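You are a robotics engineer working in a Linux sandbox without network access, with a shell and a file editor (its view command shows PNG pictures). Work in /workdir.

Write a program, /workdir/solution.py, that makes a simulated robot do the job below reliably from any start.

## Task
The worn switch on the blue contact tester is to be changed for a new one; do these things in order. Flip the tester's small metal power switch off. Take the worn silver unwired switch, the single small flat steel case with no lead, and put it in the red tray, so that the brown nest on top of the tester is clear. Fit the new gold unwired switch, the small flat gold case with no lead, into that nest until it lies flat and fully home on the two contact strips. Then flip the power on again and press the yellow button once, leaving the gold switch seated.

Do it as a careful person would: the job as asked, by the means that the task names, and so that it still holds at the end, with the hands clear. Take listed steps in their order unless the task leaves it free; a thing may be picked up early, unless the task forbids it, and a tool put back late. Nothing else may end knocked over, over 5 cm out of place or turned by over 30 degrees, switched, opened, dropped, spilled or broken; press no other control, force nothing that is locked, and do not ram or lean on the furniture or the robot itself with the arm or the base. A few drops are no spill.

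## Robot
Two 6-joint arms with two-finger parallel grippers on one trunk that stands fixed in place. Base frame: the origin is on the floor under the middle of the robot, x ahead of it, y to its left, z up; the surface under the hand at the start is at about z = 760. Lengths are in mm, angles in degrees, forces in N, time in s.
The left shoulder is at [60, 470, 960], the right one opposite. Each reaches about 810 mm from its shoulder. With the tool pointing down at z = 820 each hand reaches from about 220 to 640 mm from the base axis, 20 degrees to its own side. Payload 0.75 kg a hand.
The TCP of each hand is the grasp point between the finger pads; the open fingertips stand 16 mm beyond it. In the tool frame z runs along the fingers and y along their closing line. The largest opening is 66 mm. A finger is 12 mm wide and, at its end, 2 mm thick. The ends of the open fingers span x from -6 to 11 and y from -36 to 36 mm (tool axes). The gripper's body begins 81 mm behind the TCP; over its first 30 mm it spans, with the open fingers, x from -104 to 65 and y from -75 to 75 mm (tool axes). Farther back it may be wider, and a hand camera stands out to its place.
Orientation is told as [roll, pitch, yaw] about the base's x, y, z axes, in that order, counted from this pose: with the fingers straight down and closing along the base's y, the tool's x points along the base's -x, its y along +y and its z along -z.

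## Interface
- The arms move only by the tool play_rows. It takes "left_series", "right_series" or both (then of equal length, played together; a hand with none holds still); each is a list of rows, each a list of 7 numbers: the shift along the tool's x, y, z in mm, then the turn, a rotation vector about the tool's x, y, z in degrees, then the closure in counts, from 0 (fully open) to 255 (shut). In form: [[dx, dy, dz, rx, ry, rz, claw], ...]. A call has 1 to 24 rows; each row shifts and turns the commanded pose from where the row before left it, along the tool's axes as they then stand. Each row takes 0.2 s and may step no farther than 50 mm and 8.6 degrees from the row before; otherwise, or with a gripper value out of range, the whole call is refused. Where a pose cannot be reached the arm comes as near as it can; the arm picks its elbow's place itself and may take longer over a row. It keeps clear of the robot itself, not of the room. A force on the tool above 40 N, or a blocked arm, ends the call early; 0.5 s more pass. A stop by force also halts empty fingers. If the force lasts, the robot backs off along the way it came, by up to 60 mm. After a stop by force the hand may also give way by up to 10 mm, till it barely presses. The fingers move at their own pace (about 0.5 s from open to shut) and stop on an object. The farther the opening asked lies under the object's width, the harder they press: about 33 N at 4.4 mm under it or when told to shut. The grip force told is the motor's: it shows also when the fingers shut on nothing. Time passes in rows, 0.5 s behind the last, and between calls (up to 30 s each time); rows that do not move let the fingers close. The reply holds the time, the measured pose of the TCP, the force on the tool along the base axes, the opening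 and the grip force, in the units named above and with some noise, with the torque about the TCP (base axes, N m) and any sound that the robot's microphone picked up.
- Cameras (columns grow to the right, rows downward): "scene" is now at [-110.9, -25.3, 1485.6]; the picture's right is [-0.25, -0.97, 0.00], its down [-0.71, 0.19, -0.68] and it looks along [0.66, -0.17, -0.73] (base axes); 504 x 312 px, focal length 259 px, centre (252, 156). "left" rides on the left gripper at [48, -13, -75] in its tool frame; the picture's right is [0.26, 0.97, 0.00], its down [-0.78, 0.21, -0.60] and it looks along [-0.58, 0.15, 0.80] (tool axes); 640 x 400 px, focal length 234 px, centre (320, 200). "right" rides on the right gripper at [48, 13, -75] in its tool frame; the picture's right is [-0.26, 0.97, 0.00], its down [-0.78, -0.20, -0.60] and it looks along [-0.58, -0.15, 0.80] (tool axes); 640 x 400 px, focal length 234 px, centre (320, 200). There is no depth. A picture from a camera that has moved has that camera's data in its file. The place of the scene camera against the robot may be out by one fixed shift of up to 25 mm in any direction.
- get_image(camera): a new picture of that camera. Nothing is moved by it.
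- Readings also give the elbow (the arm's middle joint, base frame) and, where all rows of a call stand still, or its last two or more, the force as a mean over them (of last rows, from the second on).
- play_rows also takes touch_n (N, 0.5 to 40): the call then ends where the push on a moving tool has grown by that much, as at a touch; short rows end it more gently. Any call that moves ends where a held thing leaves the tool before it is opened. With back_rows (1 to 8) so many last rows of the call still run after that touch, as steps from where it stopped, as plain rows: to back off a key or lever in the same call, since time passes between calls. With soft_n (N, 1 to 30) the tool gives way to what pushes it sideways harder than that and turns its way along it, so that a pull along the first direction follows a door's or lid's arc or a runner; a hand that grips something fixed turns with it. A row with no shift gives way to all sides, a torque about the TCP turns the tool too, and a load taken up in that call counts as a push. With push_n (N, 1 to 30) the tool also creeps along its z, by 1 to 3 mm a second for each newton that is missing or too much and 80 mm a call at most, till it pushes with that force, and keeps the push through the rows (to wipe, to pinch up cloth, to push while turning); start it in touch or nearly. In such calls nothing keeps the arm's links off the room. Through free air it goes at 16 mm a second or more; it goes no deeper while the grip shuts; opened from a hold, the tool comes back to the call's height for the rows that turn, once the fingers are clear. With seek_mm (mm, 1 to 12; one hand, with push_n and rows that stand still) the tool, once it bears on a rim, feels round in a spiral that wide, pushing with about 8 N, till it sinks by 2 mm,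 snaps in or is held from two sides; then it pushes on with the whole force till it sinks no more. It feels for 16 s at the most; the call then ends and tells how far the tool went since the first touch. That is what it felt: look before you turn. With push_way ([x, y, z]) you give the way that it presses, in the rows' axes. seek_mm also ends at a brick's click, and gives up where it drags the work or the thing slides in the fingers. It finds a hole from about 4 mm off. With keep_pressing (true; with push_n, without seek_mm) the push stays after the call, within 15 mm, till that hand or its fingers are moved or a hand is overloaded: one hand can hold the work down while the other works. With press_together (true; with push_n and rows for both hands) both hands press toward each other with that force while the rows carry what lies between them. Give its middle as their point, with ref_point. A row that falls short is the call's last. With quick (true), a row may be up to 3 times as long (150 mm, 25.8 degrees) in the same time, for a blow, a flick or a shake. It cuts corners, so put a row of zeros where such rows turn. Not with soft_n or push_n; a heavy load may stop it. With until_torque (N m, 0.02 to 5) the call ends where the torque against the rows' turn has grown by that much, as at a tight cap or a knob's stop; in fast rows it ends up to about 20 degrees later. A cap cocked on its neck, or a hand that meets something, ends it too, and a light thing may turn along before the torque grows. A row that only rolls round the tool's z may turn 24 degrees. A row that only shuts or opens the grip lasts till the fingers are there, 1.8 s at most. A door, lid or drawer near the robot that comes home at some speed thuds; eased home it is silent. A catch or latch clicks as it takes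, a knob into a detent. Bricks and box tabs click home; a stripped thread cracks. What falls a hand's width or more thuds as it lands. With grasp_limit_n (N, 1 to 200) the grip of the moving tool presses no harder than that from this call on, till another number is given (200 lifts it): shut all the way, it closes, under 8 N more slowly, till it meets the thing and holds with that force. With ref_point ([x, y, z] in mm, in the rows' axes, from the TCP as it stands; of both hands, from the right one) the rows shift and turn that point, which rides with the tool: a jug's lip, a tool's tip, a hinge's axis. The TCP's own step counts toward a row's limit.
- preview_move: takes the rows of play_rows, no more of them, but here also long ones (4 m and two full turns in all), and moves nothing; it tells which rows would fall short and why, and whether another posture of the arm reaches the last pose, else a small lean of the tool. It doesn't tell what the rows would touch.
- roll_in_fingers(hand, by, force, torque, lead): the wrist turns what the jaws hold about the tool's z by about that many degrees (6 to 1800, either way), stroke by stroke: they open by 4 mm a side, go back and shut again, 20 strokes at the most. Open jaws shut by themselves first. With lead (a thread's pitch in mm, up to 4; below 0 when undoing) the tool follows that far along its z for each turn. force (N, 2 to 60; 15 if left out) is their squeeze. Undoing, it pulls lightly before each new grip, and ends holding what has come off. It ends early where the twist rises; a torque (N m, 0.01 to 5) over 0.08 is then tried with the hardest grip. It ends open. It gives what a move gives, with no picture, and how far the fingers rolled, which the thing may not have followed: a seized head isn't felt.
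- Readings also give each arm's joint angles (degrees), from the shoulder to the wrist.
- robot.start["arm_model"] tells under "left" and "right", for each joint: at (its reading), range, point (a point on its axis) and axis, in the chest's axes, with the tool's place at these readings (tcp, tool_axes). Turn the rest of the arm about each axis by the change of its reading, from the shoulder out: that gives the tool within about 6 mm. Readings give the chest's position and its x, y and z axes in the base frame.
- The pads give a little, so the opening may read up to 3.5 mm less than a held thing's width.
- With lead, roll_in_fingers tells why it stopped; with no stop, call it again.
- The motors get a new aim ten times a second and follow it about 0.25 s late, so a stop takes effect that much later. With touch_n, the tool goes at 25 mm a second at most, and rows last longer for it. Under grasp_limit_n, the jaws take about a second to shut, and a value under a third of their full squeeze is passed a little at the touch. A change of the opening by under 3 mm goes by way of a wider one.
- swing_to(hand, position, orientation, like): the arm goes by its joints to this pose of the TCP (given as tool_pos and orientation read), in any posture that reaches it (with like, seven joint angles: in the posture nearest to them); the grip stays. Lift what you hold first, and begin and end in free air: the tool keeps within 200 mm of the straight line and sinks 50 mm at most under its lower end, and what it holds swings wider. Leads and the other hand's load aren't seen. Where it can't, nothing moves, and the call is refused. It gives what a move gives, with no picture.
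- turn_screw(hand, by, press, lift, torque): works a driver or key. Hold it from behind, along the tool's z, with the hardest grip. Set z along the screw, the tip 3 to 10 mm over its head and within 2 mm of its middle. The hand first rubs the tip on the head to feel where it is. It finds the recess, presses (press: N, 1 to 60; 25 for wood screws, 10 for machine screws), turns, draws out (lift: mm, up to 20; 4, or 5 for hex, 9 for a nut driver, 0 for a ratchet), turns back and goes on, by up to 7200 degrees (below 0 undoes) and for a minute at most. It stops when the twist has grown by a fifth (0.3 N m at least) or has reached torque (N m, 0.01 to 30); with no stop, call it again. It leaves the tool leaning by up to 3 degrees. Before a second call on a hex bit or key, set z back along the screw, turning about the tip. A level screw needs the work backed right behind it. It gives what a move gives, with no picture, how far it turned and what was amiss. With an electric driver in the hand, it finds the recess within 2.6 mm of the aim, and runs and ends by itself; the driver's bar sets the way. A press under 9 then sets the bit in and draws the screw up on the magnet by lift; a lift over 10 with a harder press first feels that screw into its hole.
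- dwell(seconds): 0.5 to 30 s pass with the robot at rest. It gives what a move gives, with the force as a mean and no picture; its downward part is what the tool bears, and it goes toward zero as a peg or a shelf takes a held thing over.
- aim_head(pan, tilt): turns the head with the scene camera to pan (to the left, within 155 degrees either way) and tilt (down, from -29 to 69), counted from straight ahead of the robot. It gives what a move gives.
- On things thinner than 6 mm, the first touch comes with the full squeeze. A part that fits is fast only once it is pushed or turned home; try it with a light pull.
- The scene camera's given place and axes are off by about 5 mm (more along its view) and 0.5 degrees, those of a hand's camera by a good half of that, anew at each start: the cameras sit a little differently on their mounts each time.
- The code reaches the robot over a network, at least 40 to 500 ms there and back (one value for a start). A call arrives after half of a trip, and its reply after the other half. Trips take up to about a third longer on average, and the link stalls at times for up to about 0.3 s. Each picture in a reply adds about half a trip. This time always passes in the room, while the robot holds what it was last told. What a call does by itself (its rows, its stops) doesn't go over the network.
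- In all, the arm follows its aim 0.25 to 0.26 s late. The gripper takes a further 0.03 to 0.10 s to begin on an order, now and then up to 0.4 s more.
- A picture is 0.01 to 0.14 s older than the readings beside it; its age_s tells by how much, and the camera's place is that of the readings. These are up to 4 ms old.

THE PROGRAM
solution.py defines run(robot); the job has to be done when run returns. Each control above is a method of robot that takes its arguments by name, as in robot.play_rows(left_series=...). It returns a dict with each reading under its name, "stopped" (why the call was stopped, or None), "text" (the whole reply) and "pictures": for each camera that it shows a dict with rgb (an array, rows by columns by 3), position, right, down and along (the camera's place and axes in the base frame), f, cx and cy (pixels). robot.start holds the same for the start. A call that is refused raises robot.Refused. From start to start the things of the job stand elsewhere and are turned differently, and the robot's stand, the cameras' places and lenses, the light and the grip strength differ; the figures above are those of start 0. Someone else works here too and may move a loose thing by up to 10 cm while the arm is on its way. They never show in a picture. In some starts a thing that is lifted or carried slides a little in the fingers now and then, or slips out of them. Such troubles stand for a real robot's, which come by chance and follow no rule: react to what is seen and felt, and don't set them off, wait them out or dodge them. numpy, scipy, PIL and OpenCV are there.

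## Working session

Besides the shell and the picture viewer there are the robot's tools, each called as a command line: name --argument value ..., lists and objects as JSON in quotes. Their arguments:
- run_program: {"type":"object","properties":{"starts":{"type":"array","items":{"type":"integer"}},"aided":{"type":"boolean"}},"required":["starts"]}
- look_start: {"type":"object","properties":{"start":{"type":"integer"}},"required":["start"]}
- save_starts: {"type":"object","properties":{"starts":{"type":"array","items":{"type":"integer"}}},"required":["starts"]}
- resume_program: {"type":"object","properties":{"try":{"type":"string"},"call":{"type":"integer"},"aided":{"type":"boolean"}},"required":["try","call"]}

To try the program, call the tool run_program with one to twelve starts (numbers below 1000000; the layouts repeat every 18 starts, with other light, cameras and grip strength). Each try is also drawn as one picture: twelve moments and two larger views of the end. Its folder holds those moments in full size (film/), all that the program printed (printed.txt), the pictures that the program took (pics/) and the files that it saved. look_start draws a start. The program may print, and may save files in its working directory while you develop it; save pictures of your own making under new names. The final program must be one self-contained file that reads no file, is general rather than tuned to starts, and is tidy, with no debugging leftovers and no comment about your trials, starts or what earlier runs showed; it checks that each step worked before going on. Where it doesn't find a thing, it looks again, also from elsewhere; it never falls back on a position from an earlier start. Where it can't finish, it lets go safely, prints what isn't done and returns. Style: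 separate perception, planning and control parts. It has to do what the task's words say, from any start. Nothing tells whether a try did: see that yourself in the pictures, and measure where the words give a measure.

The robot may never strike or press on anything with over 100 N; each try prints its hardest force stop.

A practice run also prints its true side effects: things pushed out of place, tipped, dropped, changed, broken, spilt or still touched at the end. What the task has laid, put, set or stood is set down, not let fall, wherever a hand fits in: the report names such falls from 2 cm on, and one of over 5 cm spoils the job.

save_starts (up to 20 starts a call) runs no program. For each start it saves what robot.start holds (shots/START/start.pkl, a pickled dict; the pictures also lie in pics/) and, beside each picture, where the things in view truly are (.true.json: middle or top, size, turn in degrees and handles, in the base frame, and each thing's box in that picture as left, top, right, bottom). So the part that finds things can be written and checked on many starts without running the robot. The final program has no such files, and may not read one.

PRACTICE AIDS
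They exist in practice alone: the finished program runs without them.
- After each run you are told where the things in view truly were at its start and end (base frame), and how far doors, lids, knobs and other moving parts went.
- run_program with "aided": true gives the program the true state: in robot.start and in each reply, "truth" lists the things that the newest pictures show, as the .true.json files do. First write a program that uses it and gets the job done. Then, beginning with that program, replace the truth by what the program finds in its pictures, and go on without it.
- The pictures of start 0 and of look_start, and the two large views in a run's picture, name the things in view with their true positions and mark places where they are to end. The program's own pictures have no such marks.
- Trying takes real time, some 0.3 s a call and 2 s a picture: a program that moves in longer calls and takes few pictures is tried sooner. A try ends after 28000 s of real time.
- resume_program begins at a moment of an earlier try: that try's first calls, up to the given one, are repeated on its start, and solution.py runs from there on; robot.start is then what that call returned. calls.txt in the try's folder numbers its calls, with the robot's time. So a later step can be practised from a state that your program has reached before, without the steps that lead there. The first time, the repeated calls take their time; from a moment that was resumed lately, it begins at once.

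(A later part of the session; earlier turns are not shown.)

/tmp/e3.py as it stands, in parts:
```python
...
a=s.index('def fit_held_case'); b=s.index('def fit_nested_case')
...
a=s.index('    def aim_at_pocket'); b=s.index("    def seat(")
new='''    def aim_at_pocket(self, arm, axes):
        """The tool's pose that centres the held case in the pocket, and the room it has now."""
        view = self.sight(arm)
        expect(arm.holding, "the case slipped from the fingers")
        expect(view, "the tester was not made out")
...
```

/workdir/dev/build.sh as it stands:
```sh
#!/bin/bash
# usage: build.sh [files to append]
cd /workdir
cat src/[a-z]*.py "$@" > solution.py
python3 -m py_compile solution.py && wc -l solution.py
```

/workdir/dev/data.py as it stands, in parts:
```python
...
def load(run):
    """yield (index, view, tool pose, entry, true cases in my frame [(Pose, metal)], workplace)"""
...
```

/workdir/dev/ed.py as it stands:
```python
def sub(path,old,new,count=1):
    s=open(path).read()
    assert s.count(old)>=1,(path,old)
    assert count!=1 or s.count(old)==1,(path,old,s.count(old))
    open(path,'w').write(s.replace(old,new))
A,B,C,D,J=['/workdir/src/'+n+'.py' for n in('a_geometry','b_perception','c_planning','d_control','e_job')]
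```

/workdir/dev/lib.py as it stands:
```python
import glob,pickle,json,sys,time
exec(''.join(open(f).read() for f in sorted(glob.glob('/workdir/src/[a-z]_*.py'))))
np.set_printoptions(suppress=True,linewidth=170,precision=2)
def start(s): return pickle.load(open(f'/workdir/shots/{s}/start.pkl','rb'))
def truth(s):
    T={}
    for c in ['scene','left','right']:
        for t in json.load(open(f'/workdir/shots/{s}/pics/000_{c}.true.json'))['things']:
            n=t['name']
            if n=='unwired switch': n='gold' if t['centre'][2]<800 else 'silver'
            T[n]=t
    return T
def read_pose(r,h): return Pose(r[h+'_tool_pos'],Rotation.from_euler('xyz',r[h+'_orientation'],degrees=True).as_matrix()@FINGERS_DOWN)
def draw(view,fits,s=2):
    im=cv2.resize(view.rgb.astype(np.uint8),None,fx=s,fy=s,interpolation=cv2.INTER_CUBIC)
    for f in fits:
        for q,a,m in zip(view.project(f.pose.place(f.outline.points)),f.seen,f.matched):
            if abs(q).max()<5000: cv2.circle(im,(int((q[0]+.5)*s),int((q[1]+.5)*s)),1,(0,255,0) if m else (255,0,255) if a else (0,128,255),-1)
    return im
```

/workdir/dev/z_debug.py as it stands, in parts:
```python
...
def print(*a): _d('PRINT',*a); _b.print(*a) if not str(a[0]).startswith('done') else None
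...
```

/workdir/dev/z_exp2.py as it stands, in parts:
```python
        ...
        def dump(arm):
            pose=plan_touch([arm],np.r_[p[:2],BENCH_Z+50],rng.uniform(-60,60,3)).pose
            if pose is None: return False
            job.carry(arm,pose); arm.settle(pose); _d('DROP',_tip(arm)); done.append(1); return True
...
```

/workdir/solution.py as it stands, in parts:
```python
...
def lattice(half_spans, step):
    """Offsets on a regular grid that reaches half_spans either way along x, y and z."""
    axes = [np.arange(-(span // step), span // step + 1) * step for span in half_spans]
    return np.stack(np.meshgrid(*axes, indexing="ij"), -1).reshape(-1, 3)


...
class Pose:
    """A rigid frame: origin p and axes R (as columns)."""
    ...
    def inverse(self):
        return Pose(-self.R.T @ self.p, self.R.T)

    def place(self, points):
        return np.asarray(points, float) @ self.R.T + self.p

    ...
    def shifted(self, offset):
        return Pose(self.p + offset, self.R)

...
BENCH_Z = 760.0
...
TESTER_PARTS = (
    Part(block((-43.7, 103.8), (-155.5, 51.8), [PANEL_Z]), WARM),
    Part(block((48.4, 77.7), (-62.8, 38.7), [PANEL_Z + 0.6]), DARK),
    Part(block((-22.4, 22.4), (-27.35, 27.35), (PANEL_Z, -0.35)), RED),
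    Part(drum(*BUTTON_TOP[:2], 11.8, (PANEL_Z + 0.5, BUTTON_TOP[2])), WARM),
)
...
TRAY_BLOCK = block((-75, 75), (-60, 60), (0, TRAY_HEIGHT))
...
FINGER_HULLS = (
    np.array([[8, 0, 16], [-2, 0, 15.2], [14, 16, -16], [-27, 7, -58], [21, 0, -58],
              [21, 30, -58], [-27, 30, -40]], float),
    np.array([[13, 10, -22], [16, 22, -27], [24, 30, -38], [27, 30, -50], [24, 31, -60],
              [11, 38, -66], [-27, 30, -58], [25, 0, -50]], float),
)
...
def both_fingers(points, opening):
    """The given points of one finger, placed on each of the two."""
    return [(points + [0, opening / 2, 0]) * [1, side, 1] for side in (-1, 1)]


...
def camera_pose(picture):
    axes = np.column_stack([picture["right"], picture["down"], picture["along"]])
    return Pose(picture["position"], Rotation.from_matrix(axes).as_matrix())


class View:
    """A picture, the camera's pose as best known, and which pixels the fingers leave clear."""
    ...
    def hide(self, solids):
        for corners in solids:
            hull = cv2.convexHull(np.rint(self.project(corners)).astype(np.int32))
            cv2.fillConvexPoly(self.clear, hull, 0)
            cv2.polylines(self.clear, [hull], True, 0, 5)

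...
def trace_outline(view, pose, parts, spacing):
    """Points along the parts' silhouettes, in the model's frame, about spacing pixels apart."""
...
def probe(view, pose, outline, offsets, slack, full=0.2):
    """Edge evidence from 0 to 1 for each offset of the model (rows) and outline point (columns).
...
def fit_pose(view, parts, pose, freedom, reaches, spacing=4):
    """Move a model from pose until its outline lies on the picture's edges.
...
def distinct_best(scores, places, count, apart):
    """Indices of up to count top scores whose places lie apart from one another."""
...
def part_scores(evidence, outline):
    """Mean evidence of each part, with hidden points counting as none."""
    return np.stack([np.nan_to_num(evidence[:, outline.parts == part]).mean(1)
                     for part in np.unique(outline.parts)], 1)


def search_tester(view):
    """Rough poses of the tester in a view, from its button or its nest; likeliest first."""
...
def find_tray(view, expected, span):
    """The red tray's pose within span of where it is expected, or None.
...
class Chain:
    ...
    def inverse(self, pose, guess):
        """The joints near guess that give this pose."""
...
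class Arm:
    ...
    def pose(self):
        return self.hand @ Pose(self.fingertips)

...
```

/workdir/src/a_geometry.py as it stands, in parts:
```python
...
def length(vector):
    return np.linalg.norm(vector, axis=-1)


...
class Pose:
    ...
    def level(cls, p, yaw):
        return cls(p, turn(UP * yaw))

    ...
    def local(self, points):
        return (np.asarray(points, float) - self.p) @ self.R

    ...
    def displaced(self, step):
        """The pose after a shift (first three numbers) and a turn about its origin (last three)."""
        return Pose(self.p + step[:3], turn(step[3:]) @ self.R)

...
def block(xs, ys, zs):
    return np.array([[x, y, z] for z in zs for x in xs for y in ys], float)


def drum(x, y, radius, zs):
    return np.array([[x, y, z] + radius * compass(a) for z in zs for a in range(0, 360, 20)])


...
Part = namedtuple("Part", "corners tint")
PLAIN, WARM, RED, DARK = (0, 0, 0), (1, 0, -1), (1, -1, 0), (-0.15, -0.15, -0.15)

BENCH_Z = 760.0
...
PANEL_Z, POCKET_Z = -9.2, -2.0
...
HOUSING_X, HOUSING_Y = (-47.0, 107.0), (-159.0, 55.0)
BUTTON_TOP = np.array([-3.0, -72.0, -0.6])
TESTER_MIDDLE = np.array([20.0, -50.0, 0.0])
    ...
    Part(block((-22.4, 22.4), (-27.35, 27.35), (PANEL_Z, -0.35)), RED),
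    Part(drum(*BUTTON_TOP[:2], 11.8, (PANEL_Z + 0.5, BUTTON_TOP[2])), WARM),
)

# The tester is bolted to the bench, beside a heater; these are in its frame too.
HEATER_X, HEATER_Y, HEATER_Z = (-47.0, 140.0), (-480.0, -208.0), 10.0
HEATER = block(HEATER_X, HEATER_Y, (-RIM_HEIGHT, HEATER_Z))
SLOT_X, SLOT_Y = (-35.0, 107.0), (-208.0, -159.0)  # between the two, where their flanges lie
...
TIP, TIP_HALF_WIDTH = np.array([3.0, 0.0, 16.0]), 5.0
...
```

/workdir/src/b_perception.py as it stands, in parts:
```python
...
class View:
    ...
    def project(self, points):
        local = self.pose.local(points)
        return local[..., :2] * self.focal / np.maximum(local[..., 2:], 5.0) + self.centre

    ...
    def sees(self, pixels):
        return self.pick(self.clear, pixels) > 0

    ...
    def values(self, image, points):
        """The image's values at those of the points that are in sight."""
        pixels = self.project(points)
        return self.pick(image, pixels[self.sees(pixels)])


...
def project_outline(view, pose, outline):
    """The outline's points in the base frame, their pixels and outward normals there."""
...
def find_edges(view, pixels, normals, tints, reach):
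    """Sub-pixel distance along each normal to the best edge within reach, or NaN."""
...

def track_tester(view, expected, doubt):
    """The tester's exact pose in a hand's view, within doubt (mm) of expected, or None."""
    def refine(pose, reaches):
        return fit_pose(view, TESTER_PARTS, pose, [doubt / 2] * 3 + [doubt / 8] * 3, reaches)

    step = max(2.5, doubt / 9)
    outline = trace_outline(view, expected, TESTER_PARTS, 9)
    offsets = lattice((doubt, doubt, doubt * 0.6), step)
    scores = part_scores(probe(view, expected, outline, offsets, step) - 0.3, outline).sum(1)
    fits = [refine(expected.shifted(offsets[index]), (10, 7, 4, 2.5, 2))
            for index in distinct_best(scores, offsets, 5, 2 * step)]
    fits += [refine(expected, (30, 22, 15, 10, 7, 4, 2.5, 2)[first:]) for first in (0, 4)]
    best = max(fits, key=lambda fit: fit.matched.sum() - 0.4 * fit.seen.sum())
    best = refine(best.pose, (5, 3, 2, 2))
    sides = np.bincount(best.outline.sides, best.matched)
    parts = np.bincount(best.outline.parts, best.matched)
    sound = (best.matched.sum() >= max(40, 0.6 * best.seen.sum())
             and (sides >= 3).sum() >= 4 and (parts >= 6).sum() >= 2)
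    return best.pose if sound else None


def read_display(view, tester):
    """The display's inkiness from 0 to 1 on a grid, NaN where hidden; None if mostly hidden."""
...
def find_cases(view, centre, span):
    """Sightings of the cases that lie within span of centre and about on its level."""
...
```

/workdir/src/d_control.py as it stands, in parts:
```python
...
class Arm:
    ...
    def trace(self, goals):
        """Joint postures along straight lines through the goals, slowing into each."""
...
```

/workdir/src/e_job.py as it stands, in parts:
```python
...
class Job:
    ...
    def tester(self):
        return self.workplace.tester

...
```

```bash
cd /workdir; cp -r src src_bak_041; cp solution.py solution_041.py; cat > dev/t70.py <<'E'
exec(open('/workdir/dev/lib.py').read())
from PIL import Image
r='/workdir/runs/041_start99/pics/'
def pic(n):
    j=json.load(open(r+n+'.json')); j['rgb']=np.array(Image.open(r+n+'.png').convert('RGB')); return j
def hv(n):
    p=pic(n); v=View(p,camera_pose(p))
    m=Pose([48,-13,-75],Rotation.from_matrix(np.column_stack([[0.26,0.97,0],[-0.78,0.21,-0.6],[-0.58,0.15,0.8]])).as_matrix())
    tool=v.pose@m.inverse()
    v.hide([tool.place(f) for h in FINGER_HULLS for f in both_fingers(h,66)])
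    return v
def tt(view, expected, doubt):
    def refine(pose, reaches):
        return fit_pose(view, TESTER_PARTS, pose, [doubt / 2] * 3 + [doubt / 8] * 3, reaches)
    step = max(2.5, doubt / 9)
    outline = trace_outline(view, expected, TESTER_PARTS, 9)
    offsets = lattice((doubt, doubt, doubt * 0.6), step)
    scores = part_scores(probe(view, expected, outline, offsets, step) - 0.3, outline).sum(1)
    fits = [refine(expected.shifted(offsets[index]), (10, 7, 4, 2.5, 2))
            for index in distinct_best(scores, offsets, 5, 2 * step)]
    fits += [refine(expected, (30, 22, 15, 10, 7, 4, 2.5, 2)[first:]) for first in (0, 4)]
    best = max(fits, key=lambda fit: fit.matched.sum() - 0.4 * fit.seen.sum())
    return refine(best.pose, (5, 3, 2, 2))
if __name__=='__main__':
  ims=[]
  for s,hs in (('005',('009','012')),('023',('025','028')),('041',('044','046')),('055',('058','060'))):
    p=pic(s+'_scene'); v=View(p,camera_pose(p))
    tray=find_tray(v,Pose([400,0,BENCH_Z]),400); v.hide([tray.place(TRAY_BLOCK*1.15)])
    R=search_tester(v); print(s,tray.p,[(x.p,round(x.yaw,1)) for x in R])
    for h in hs:
        w=hv(h+'_left'); f=tt(w,R[0],45)
        print('  ',h,f.pose.p,round(f.pose.yaw,1),round(f.pose.tilt,1),f.matched.sum(),f.seen.sum(),np.bincount(f.outline.parts,f.matched),np.bincount(f.outline.parts,f.seen))
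        im=draw(w,[f],2)[::-1,::-1]; ims.append(im[200:760,280:1000])
  cv2.imwrite('dev/a.png',np.vstack([np.hstack(ims[i:i+2]) for i in (0,2)])[...,::-1])
E
python3 dev/t70.py
```

```text
005 [ 332.18 -184.49  760.  ] [(array([518.63, 137.28, 832.  ]), np.float64(-1.4)), (array([291.25, 420.41, 832.  ]), np.float64(37.5))]
   009 [526.07 143.27 817.29] -0.6 0.8 71 206 [42. 23.  4.  2.] [110.  39.  37.  20.]
   012 [503.04 140.68 833.9 ] 0.7 2.0 116 262 [ 7. 47. 49. 13.] [142.  47.  53.  20.]
023 [ 329.61 -189.53  760.  ] [(array([518.51, 134.56, 832.  ]), np.float64(-1.8)), (array([294.47, 421.44, 832.  ]), np.float64(-22.5)), (array([390.31, 290.72, 832.  ]), np.float64(91.3))]
   025 [499.55 136.47 839.65] 2.6 2.9 80 221 [28.  7. 35. 10.] [125.  37.  39.  20.]
   028 [502.48 140.63 835.15] 0.6 1.4 114 266 [ 7. 49. 45. 13.] [144.  47.  55.  20.]
041 [ 333.41 -182.29  760.  ] [(array([519.42, 140.38, 832.  ]), np.float64(-1.3)), (array([370.5 , 363.13, 832.  ]), np.float64(6.7))]
   044 [523.86 144.4  818.78] -0.6 1.0 72 209 [42. 22.  6.  2.] [113.  39.  37.  20.]
   046 [504.01 140.48 832.07] 0.8 2.6 114 259 [ 0. 48. 53. 13.] [139.  47.  53.  20.]
055 [ 331.8  -184.76  760.  ] [(array([516.55, 136.04, 832.  ]), np.float64(-2.3)), (array([300.84, 416.9 , 832.  ]), np.float64(-11.1))]
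   058 [537.69 157.11 795.52] 1.0 3.4 66 196 [51.  1.  9.  5.] [106.  37.  33.  20.]
   060 [503.55 140.56 832.46] 0.8 2.3 109 257 [ 0. 46. 51. 12.] [139.  46.  52.  20.]
```

View /workdir/dev/a.png

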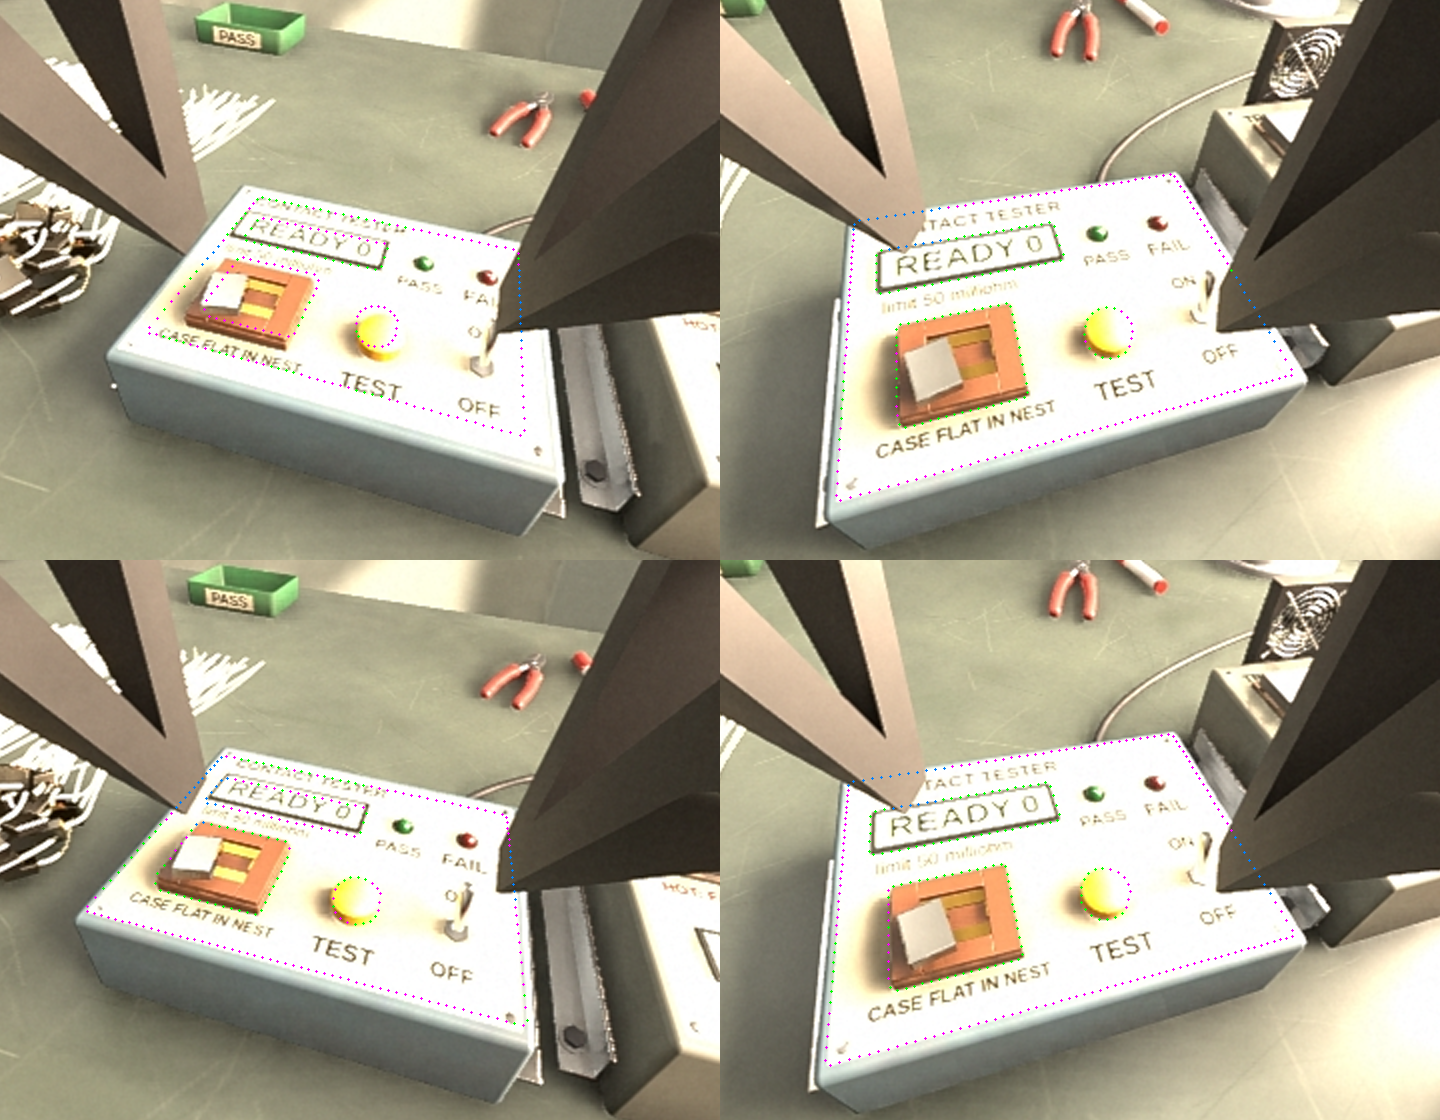

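```bash
cd /workdir; cat > dev/t71.py <<'E'
exec(open('/workdir/dev/lib.py').read())
import os
def mk(e):
    v=View(dict(rgb=e['rgb'],f=e['f'],cx=e['c'][0]+.5,cy=e['c'][1]+.5),Pose(*e['pose']))
    tool=v.pose@Pose(*e['tool_cam'])
    v.hide([tool.place(f) for h in FINGER_HULLS for f in both_fingers(h,e['opening'])])
    return v
if __name__=='__main__':
  out=[]
  for d in sorted(glob.glob('runs/0[234]*_start*')):
    if not os.path.exists(d+'/log.pkl') or int(d[5:8])<26: continue
    t=pickle.load(open(d+'/tester.pkl','rb'))
    if not t: continue
    T=Pose(*t); L=pickle.load(open(d+'/log.pkl','rb'))
    for side in('left','right'):
        cols=[]
        for e in L[1:]:
            if e['side']!=side: continue
            P=Pose(*e['pose'])
            if length(P.p-T.p)>280: continue
            v=mk(e); c=v.values(v.rgb,T.place(lattice((50,70,0),5.)+[30,-55,PANEL_Z]))
            if len(c)>200: cols.append(np.median(c,0))
            if len(cols)>6: break
        if cols: out.append((np.median(cols,0).min(),np.max(np.min(cols,1)),d[5:],side,np.median(cols,0),open(d+'/trace.txt').read().count('TRACK FAIL')))
  out.sort(key=lambda o:-o[0])
  for o in out[:25]: print(*o)
  print(np.percentile([o[0] for o in out],[0,5,25,50,75,95]),len(out))
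  print('fails',[(o[2],o[3],int(o[0]),o[5]) for o in out if o[5]>1])
E
python3 dev/t71.py
```

```text
237.0 237.0 027_start27 right [254. 254. 237.] 0
231.0 245.0 038_start6 right [246. 247. 231.] 2
230.0 237.0 028_start34 left [254. 254. 230.] 0
212.0 219.0 040_start87 left [231. 231. 212.] 0
210.0 252.0 028_start33 right [240. 235. 210.] 0
208.0 211.5 029_start36 left [240. 234. 208.] 0
206.0 206.0 037_start8 right [236. 229. 206.] 0
205.0 211.5 032_start8 right [234. 228. 205.] 0
204.0 216.0 028_start36 left [232. 225. 204.] 0
203.0 230.0 039_start12 right [247.5 237.5 203. ] 0
202.5 215.0 040_start86 right [216.5 220.5 202.5] 0
202.0 224.0 032_start51 right [239. 232. 202.] 0
201.0 201.0 036_start12 right [239. 233. 201.] 0
200.0 212.0 029_start26 right [208. 214. 200.] 0
200.0 209.0 036_start17 right [241. 235. 200.] 2
199.75 211.0 033_start8 right [225.   219.5  199.75] 0
198.0 224.0 037_start17 right [237. 232. 198.] 0
197.0 203.0 029_start17 right [241. 233. 197.] 0
197.0 197.0 030_start45 right [252.  236.5 197. ] 0
197.0 205.0 039_start17 right [236. 232. 197.] 0
196.0 215.0 031_start51 right [243. 230. 196.] 6
195.5 200.0 032_start17 right [235.5 232.  195.5] 3
195.5 216.0 032_start8 left [195.5 207.  197. ] 0
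195.0 211.0 033_start8 left [195. 208. 195.] 0
193.0 202.0 040_start80 left [238. 227. 193.] 0
[ 94.   135.15 155.38 173.   186.12 204.85] 144
fails [('038_start6', 'right', 231, 2), ('036_start17', 'right', 200, 2), ('031_start51', 'right', 196, 6), ('032_start17', 'right', 195, 3), ('036_start17', 'left', 187, 2), ('032_start17', 'left', 178, 3), ('031_start51', 'left', 174, 6)]
```

```bash
cd /workdir; cat > dev/t72.py <<'E'
exec(open('/workdir/dev/t71.py').read().split("if __name__")[0])
rng=np.random.default_rng(0)
S=[]
for d in sorted(glob.glob('runs/040_start*')):
    T=Pose(*pickle.load(open(d+'/tester.pkl','rb'))); L=pickle.load(open(d+'/log.pkl','rb'))
    tr=open(d+'/trace.txt').read().split('\n')
    idx=[]
    for i,l in enumerate(tr):
        if l.startswith(' look#'):
            j=i+1
            while j<len(tr) and not tr[j].startswith(' look#') and 'move' not in tr[j]:
                if tr[j].startswith('  correct ') and 'correct z' not in tr[j]: idx.append(int(l.split('#')[1].split()[0])); break
                j+=1
    for i in rng.choice(idx[1:],min(10,len(idx)-1),replace=False):
        e=L[i]; v=mk(e)
        panel=np.median(v.values(v.rgb,T.place(lattice((50,70,0),5.)+[30,-55,PANEL_Z])),0)
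        nest=np.median(v.values(v.rgb,T.place(lattice((0,20,0),2.)+[-18,0,0])),0)
        S.append(dict(e=e,T=(T.p,T.R),panel=panel,nest=nest,name=f'{d[5:]}#{i}'))
pickle.dump(S,open('dev/bright.pkl','wb'))
print(len(S),np.nanmedian([s['panel']/s['nest'] for s in S],0))
exec(open('/workdir/dev/t70.py').read().split("if __name__")[0])
w=hv('012_left'); f=tt(w,Pose.level([518,137,832],-1),45)
print(np.median(w.values(w.rgb,f.pose.place(lattice((0,20,0),2.)+[-18,0,0])),0))
E
python3 dev/t72.py 2>&1 | tail -3
```

```text
  ret = um.true_divide(
120 [1.5  2.26 2.87]
[224. 135.  91.]
```

```bash
cd /workdir; cat > dev/t73.py <<'E'
exec(open('/workdir/dev/t71.py').read().split("if __name__")[0])
S=[s for s in pickle.load(open('dev/bright.pkl','rb')) if np.isfinite(s['panel']).all()]
def bright(s,level):
    e=dict(s['e']); e['rgb']=np.clip(e['rgb']*(level/s['panel'].min()),0,255).astype(np.uint8); return mk(e)
if __name__=='__main__':
  for level in (150,230,265,310):
    R={}
    for s in S:
        v=bright(s,level); T=Pose(*s['T'])
        part=Part(block(HOUSING_X,HOUSING_Y,[PANEL_Z-1]),(.15,.15,.15))
        o=trace_outline(v,T,[part],4); pts,px,n=project_outline(v,T,o)
        d=find_edges(v,px,n,o.tints,5)
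        for side in np.unique(o.sides):
            m=(o.sides==side)&np.isfinite(d)
            if m.sum()<8: continue
            mid=o.points[m].mean(0); ax=0 if abs(o.tangents[m][0][1])>.5 else 1
            out=np.zeros(3); out[ax]=np.sign(mid[ax]-TESTER_MIDDLE[ax])
            g=((v.project(pts[m]+T.R@out)-px[m])*n[m]).sum(1)
            facing=(T.local(v.pose.p)-mid)@out>0
            R.setdefault((ax,out[ax],facing),[]).append(np.median(d[m]/g))
    print(level)
    for k in sorted(R): print('  ',k[0],int(k[1]),'facing' if k[2] else 'away',len(R[k]),np.percentile(R[k],[10,50,90]))
E
python3 dev/t73.py
```

```text
150
   0 -1 away 9 [0.85 1.14 1.83]
   0 -1 facing 83 [0.02 1.2  2.99]
   0 1 away 120 [-1.92 -1.6  -0.81]
   1 -1 away 105 [0.9  1.23 1.67]
   1 -1 facing 4 [1.44 2.07 2.82]
   1 1 away 99 [-1.3  0.   0.4]
   1 1 facing 5 [0.18 0.69 0.77]
230
   0 -1 away 9 [0.93 1.14 1.79]
   0 -1 facing 87 [0.29 1.29 2.99]
   0 1 away 120 [-1.7  -1.16 -0.11]
   1 -1 away 105 [0.92 1.29 1.73]
   1 -1 facing 1 [2.75 2.75 2.75]
   1 1 away 99 [-1.31 -0.    0.39]
   1 1 facing 5 [0.3  0.71 0.79]
265
   0 -1 away 9 [0.94 1.25 1.79]
   0 -1 facing 82 [0.39 1.47 3.  ]
   0 1 away 120 [-0.94 -0.35  0.53]
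   1 -1 away 105 [0.94 1.38 1.87]
   1 1 away 99 [-1.01 -0.    0.39]
   1 1 facing 5 [0.68 0.7  0.79]
310
   0 -1 away 8 [0.97 1.23 1.9 ]
   0 -1 facing 74 [0.66 2.06 3.03]
   0 1 away 120 [-0.14  0.5   1.15]
   1 -1 away 105 [0.95 1.46 2.02]
   1 1 away 99 [-0.57  0.01  0.39]
   1 1 facing 5 [0.64 0.71 0.8 ]
```

```bash
cd /workdir; cat > dev/t74.py <<'E'
exec(open('/workdir/dev/t73.py').read().split("if __name__")[0])
NORMAL=TESTER_PARTS
GL=(Part(block((-48.3, 107.0), (-160.4, 55.0), [PANEL_Z - 1]), (.15,.15,.15)),*TESTER_PARTS[1:])
for level in (170,215,235,250,270,310):
  for name,parts in (('normal',NORMAL),('glare',GL)):
    TESTER_PARTS=parts; rng=np.random.default_rng(1); E=[]; fail=0
    for s in S[::2]:
        v=bright(s,level); T=Pose(*s['T']); tool=v.pose@Pose(*s['e']['tool_cam']); tip=tool.place(TIP)
        big=rng.random()<.3 and length(tip-T.p)>110
        ex=T.displaced(rng.normal(size=6)*([10,10,8,1.5,1.5,1.5] if big else [2,2,2,.5,.5,.5]))
        r=track_tester(v,ex,45 if big else 8) or track_tester(v,ex,30)
        if r is None: fail+=1; continue
        E.append(r.local(tip)-T.local(tip))
    E=np.array(E); print(level,name,'fail',fail,'of',len(S[::2]),'med',np.median(E,0),'p90',np.percentile(abs(E),90,0),'max',abs(E).max(0),flush=True)
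E
python3 dev/t74.py
```

```text
Traceback (most recent call last):
  File "/workdir/dev/t74.py", line 1, in <module>
    exec(open('/workdir/dev/t73.py').read().split("if __name__")[0])
    ~~~~^^^^^^^^^^^^^^^^^^^^^^^^^^^^^^^^^^^^^^^^^^^^^^^^^^^^^^^^^^^^
  File "<string>", line 1
    exec(open('/workdir/dev/t71.py').read().split("
                                                  ^
SyntaxError: unterminated string literal (detected at line 1)
```

```bash
cd /workdir; sed -i '1s/.*/exec(open("\/workdir\/dev\/t73.py").read().split("\\nif __name__")[0])/' dev/t74.py; python3 dev/t74.py
```

```text
170 normal fail 0 of 60 med [-0. -0.  0.] p90 [0.02 0.08 0.04] max [0.03 0.35 0.23]
170 glare fail 0 of 60 med [ 0.02 -0.02 -0.25] p90 [1.93 1.53 1.6 ] max [2.92 2.75 8.16]
215 normal fail 0 of 60 med [ 0.04 -0.08 -0.02] p90 [0.19 0.5  0.25] max [0.68 1.13 2.97]
215 glare fail 0 of 60 med [ 0.03 -0.03 -0.11] p90 [2.22 1.52 1.44] max [5.65 3.61 9.93]
235 normal fail 0 of 60 med [ 0.11 -0.11 -0.03] p90 [0.49 0.64 0.61] max [0.84 2.08 3.04]
235 glare fail 0 of 60 med [ 0.01 -0.05 -0.1 ] p90 [2.18 1.64 1.42] max [3.08 3.62 7.4 ]
250 normal fail 0 of 60 med [ 0.16 -0.2  -0.05] p90 [0.85 1.08 1.27] max [2.92 2.4  3.9 ]
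250 glare fail 0 of 60 med [ 0.04 -0.03 -0.1 ] p90 [2.46 1.78 1.58] max [3.14 4.52 7.41]
270 normal fail 1 of 60 med [ 0.25 -0.25 -0.21] p90 [1.19 1.38 1.67] max [3.48 2.59 4.2 ]
270 glare fail 0 of 60 med [ 0.09 -0.06 -0.2 ] p90 [2.52 1.88 1.61] max [5.65 4.14 9.77]
310 normal fail 10 of 60 med [ 0.45 -0.4  -0.47] p90 [2.68 2.02 4.02] max [3.7  2.81 7.33]
310 glare fail 1 of 60 med [ 0.15 -0.21 -0.05] p90 [2.66 1.47 1.3 ] max [3.37 7.83 6.01]
```

```bash
cd /workdir; cat > dev/t75.py <<'E'
exec(open("/workdir/dev/t73.py").read().split("\nif __name__")[0])
from scipy.optimize import least_squares
# silhouette offsets vs viewing elevation, per side
R=[]
for s in S:
    v=bright(s,290); T=Pose(*s['T'])
    part=Part(block((-48.3, 107.0), (-160.4, 55.0), [PANEL_Z - 1]),(.15,.15,.15))
    o=trace_outline(v,T,[part],4); pts,px,n=project_outline(v,T,o)
    d=find_edges(v,px,n,o.tints,5)
    for side in np.unique(o.sides):
        m=(o.sides==side)&np.isfinite(d)
        if m.sum()<8: continue
        mid=o.points[m].mean(0); ax=0 if abs(o.tangents[m][0][1])>.5 else 1
        out=np.zeros(3); out[ax]=np.sign(mid[ax]-TESTER_MIDDLE[ax])
        g=((v.project(pts[m]+T.R@out)-px[m])*n[m]).sum(1)
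        c=T.local(v.pose.p)-mid
        R.append((ax,out[ax],-(c@out)/c[2],np.median(d[m]/g),m.sum()/((o.sides==side)&v.sees(px)).sum()))
R=np.array(R)
for ax in(0,1):
  for o in(-1,1):
    m=(R[:,0]==ax)&(R[:,1]==o); r=R[m]; r=r[np.argsort(r[:,2])]
    print(ax,o)
    for c in np.array_split(r,6): print('   slope',np.median(c[:,2]).round(2),np.percentile(c[:,3],[15,50,85]),c[:,4].mean().round(2))
E
python3 dev/t75.py
```

```text
0 -1
   slope -0.61 [1.39 1.79 2.24] 0.99
   slope -0.38 [0.24 1.3  1.65] 0.94
   slope -0.27 [0.79 1.2  1.36] 1.05
   slope -0.11 [0.25 0.93 1.08] 1.01
   slope -0.07 [0.74 0.99 1.08] 1.02
   slope 0.03 [-0.1   1.01  1.07] 1.02
0 1
   slope 1.07 [-0.29 -0.1   0.53] 1.01
   slope 1.31 [-0.46 -0.15  0.12] 1.0
   slope 1.39 [-0.7   0.14  0.49] 1.01
   slope 1.54 [-0.27  0.19  0.76] 1.01
   slope 1.78 [-0.12  0.41  1.08] 0.98
   slope 2.18 [0.11 0.53 1.03] 1.01
1 -1
   slope 0.38 [0.21 0.48 1.09] 0.95
   slope 0.79 [-0.21  0.06  0.18] 1.07
   slope 0.89 [-0.31  0.13  0.32] 1.01
   slope 1.1 [-0.41 -0.12  0.04] 1.02
   slope 1.38 [-0.58 -0.09  0.91] 1.0
   slope 1.87 [-1.33 -0.13  0.43] 1.0
1 1
   slope 0.2 [-0.12  0.19  0.69] 1.02
   slope 0.52 [-0.12  0.01  0.17] 1.05
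   slope 0.62 [-0.52 -0.    0.18] 1.01
   slope 0.68 [-0.25  0.16  0.39] 1.02
   slope 0.82 [-0.69  0.02  0.29] 1.02
   slope 1.07 [-1.18 -0.35  3.23] 0.96
```

```bash
cd /workdir; cat > dev/t74.py <<'E'
exec(open("/workdir/dev/t73.py").read().split("\nif __name__")[0])
NORMAL=TESTER_PARTS
GL=(Part(block((-49.4, 107.2), (-160.4, 55.0), [PANEL_Z - 1]), (.15,.15,.15)),*TESTER_PARTS[1:])
GL2=(Part(np.vstack([block((-48.9, 107.6), (-160.6, 55.2), [PANEL_Z - 1.5]),block((-47,105),(-158,53),[PANEL_Z-.5])]), (.15,.15,.15)),*TESTER_PARTS[1:])
for level in (250,280,320):
  for name,parts in (('glare',GL),('glare2',GL2),('none',NORMAL[1:])):
    TESTER_PARTS=parts; rng=np.random.default_rng(1); E=[]; fail=0
    for s in S[::2]:
        v=bright(s,level); T=Pose(*s['T']); tool=v.pose@Pose(*s['e']['tool_cam']); tip=tool.place(TIP)
        big=rng.random()<.3 and length(tip-T.p)>110
        ex=T.displaced(rng.normal(size=6)*([10,10,8,1.5,1.5,1.5] if big else [2,2,2,.5,.5,.5]))
        r=track_tester(v,ex,45 if big else 8) or track_tester(v,ex,30)
        if r is None: fail+=1; continue
        E.append(np.r_[r.local(tip)-T.local(tip),length(tip-T.p)<60])
    E=np.array(E); near=E[E[:,3]>0,:3]; E=E[:,:3]; print(level,name,'fail',fail,'med',np.median(E,0),'p90',np.percentile(abs(E),90,0),'max',abs(E).max(0),'near',len(near),abs(near).max(0),flush=True)
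E
python3 dev/t74.py
```

```text
250 glare fail 0 med [-0.07 -0.09 -0.17] p90 [1.01 0.99 1.04] max [1.69 4.92 2.97] near 22 [0.59 0.84 1.33]
250 glare2 fail 1 med [ 0.13 -0.05 -0.47] p90 [1.51 1.39 1.11] max [2.96 5.18 7.51] near 22 [0.67 1.62 1.23]
250 none fail 0 med [-0.14 -0.16  0.88] p90 [1.64 1.22 2.73] max [ 9.5   4.05 16.27] near 22 [2.11 1.22 3.61]
280 glare fail 0 med [-0.03 -0.15 -0.08] p90 [1.26 0.76 1.11] max [5.65 5.06 9.84] near 22 [0.6  0.74 1.14]
280 glare2 fail 0 med [ 0.18 -0.11 -0.33] p90 [1.51 0.94 0.87] max [ 6.17  4.15 10.24] near 22 [0.74 1.22 0.86]
280 none fail 1 med [-0.13 -0.16  0.7 ] p90 [1.56 1.13 2.48] max [ 9.81  3.1  16.91] near 22 [2.17 2.09 3.94]
320 glare fail 2 med [ 0.03 -0.22 -0.03] p90 [1.17 0.77 0.99] max [2.05 2.64 2.35] near 22 [0.57 0.8  1.05]
320 glare2 fail 1 med [ 0.29 -0.17 -0.33] p90 [1.48 0.82 1.11] max [2.36 4.25 2.74] near 22 [0.87 0.81 0.77]
320 none fail 1 med [-0.13 -0.41  0.93] p90 [1.18 1.42 2.44] max [12.44  3.13 24.61] near 22 [2.06 1.32 2.98]
```

```bash
cd /workdir; cat > /tmp/e.py <<'E'
exec(open('/workdir/dev/ed.py').read())
sub(A,'''PLAIN, WARM, RED, DARK = (0, 0, 0), (1, 0, -1), (1, -1, 0), (-0.15, -0.15, -0.15)
''','''PLAIN, WARM, RED = (0, 0, 0), (1, 0, -1), (1, -1, 0)
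DARK, BRIGHT = (-0.15, -0.15, -0.15), (0.15, 0.15, 0.15)
''')
sub(A,'''    Part(drum(*BUTTON_TOP[:2], 11.8, (PANEL_Z + 0.5, BUTTON_TOP[2])), WARM),
)
''','''    Part(drum(*BUTTON_TOP[:2], 11.8, (PANEL_Z + 0.5, BUTTON_TOP[2])), WARM),
)
# In an overexposed picture the panel merges with its blue rim, and the whole top stands out.
WASHED_OUT_TESTER_PARTS = (
    Part(block((-49.4, 107.2), (-160.4, 55.0), [PANEL_Z - 1]), BRIGHT), *TESTER_PARTS[1:])
''')
sub(B,'''def track_tester(view, expected, doubt):
    """The tester's exact pose in a hand's view, within doubt (mm) of expected, or None."""
    def refine(pose, reaches):
        return fit_pose(view, TESTER_PARTS, pose, [doubt / 2] * 3 + [doubt / 8] * 3, reaches)

    step = max(2.5, doubt / 9)
    outline = trace_outline(view, expected, TESTER_PARTS, 9)
''','''def panel_is_washed_out(view, tester):
    panel = view.values(view.rgb, tester.place(TESTER_MIDDLE + lattice((50, 70, 0), 5.0)))
    return len(panel) > 0 and np.median(panel.min(1)) > 245


def track_tester(view, expected, doubt):
    """The tester's exact pose in a hand's view, within doubt (mm) of expected, or None."""
    model = WASHED_OUT_TESTER_PARTS if panel_is_washed_out(view, expected) else TESTER_PARTS

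    def refine(pose, reaches):
        return fit_pose(view, model, pose, [doubt / 2] * 3 + [doubt / 8] * 3, reaches)

    step = max(2.5, doubt / 9)
    outline = trace_outline(view, expected, model, 9)
''')
E
python3 /tmp/e.py; cat > /tmp/t.py <<'E'
exec(open('/workdir/dev/t70.py').read().split("\nif __name__")[0])
for h in ('009','012','025','028','044','046','058','060'):
    w=hv(h+'_left'); r=track_tester(w,Pose.level([518,137,832],-1.5),45); print(h,r and (r.p,round(r.yaw,1),round(r.tilt,1)), r and np.nanpercentile(read_display(w,r),90), r and [(r.local(c.pose.p),c.quality,c.metal) for c in find_cases(w,r.p,40)])
E
python3 /tmp/t.py; dev/build.sh dev/z_debug.py
```

```text
009 (array([500.41, 137.21, 838.62]), np.float64(0.7), np.float64(1.8)) 0.23570068 [(array([-6.97, 11.38,  0.02]), np.float64(1.8212968860704875), 'glare')]
1955 solution.pyTraceback (most recent call last):
  File "/tmp/t.py", line 3, in <module>
    w=hv(h+'_left'); r=track_tester(w,Pose.level([518,137,832],-1.5),45); print(h,r and (r.p,round(r.yaw,1),round(r.tilt,1)), r and np.nanpercentile(read_display(w,r),90), r and [(r.local(c.pose.p),c.quality,c.metal) for c in find_cases(w,r.p,40)])
  File "<string>", line 7, in hv
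  File "<string>", line 5, in pic
TypeError: unsupported operand type(s) for +: 'Pose' and 'str'
```

run_program --starts '[99]'

```text
start 99: the program ran to its end; ended at 210 s after 152 calls; force stops 0; side effects: none; picture: runs/042_start99/film.png
truly, at the start (base frame, mm): tester power switch middle [501.0, 7.0, 839.0], turned to 18.0 degrees (shut -18.0, open 18.0); unwired switch middle [493.0, 144.0, 836.0], turned -168.0 degrees; red parts tray top [314.0, -175.0, 763.0], turned 17.0 degrees; unwired switch middle [350.0, 210.0, 764.0], turned -74.0 degrees; tester nest top [500.0, 132.0, 830.0], turned -90.0 degrees; test button middle [497.0, 60.0, 827.0], slid to -0.0 (shut 0.0, open 4.0); wired switch middle [314.0, 449.0, 843.0], turned -47.0 degrees; parts tray middle [314.0, -175.0, 780.0], turned 17.0 degrees; switch bunch middle [536.0, 382.0, 805.0], turned -90.0 degrees; switch bunch middle [473.0, 430.0, 789.0], turned -90.0 degrees; white sleeve bunch middle [475.0, 458.0, 822.0], turned -87.0 degrees; white sleeve bunch middle [540.0, 429.0, 828.0], turned -91.0 degrees; switch bunch middle [464.0, 509.0, 821.0], turned -90.0 degrees; heat dial middle [514.0, -231.0, 845.0], turned to 0.0 degrees (shut 0.0, open 180.0); wired switch middle [327.0, 500.0, 805.0], turned -159.0 degrees; wired switch middle [346.0, 544.0, 858.0], turned -72.0 degrees
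truly, at the end (base frame, mm): tester power switch middle [501.0, 7.0, 839.0], turned to 18.0 degrees (shut -18.0, open 18.0); unwired switch middle [313.0, -176.0, 768.0], turned -61.0 degrees; red parts tray top [316.0, -172.0, 763.0], turned 17.0 degrees; unwired switch middle [499.0, 132.0, 834.0], turned -91.0 degrees; tester nest top [500.0, 132.0, 830.0], turned -90.0 degrees; test button middle [497.0, 60.0, 827.0], slid to -0.0 (shut 0.0, open 4.0); wired switch middle [314.0, 449.0, 843.0], turned -47.0 degrees; wired switch middle [346.0, 543.0, 858.0], turned -72.0 degrees; wired switch middle [332.0, 587.0, 862.0], turned -75.0 degrees; wired switch middle [328.0, 596.0, 870.0], turned -100.0 degrees; white sleeve bunch middle [474.0, 458.0, 822.0], turned -88.0 degrees; wired switch middle [401.0, 565.0, 858.0], turned -91.0 degrees; steel case middle [267.0, 481.0, 764.0], turned -110.0 degrees; switch bunch middle [464.0, 509.0, 821.0], turned -90.0 degrees; cooling fan switch middle [510.0, -286.0, 852.0], turned to -18.0 degrees (shut -18.0, open 18.0); switch bunch middle [473.0, 430.0, 789.0], turned -90.0 degrees
truly, parts that move: tester power switch turns from -18 (shut) to 18 (open) degrees: 18 at the start, -18 to 18 on the way, 18 at the end; test button slides from 0 (shut) to 4 (open) mm: -0 at the start, -0 to 4 on the way, -0 at the end; heat dial turns from 0 (shut) to 180 (open) degrees: 0 at the start, 0 to 0 on the way, 0 at the end; cooling fan switch turns from -18 (shut) to 18 (open) degrees: -18 at the start, -18 to -18 on the way, -18 at the end
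```

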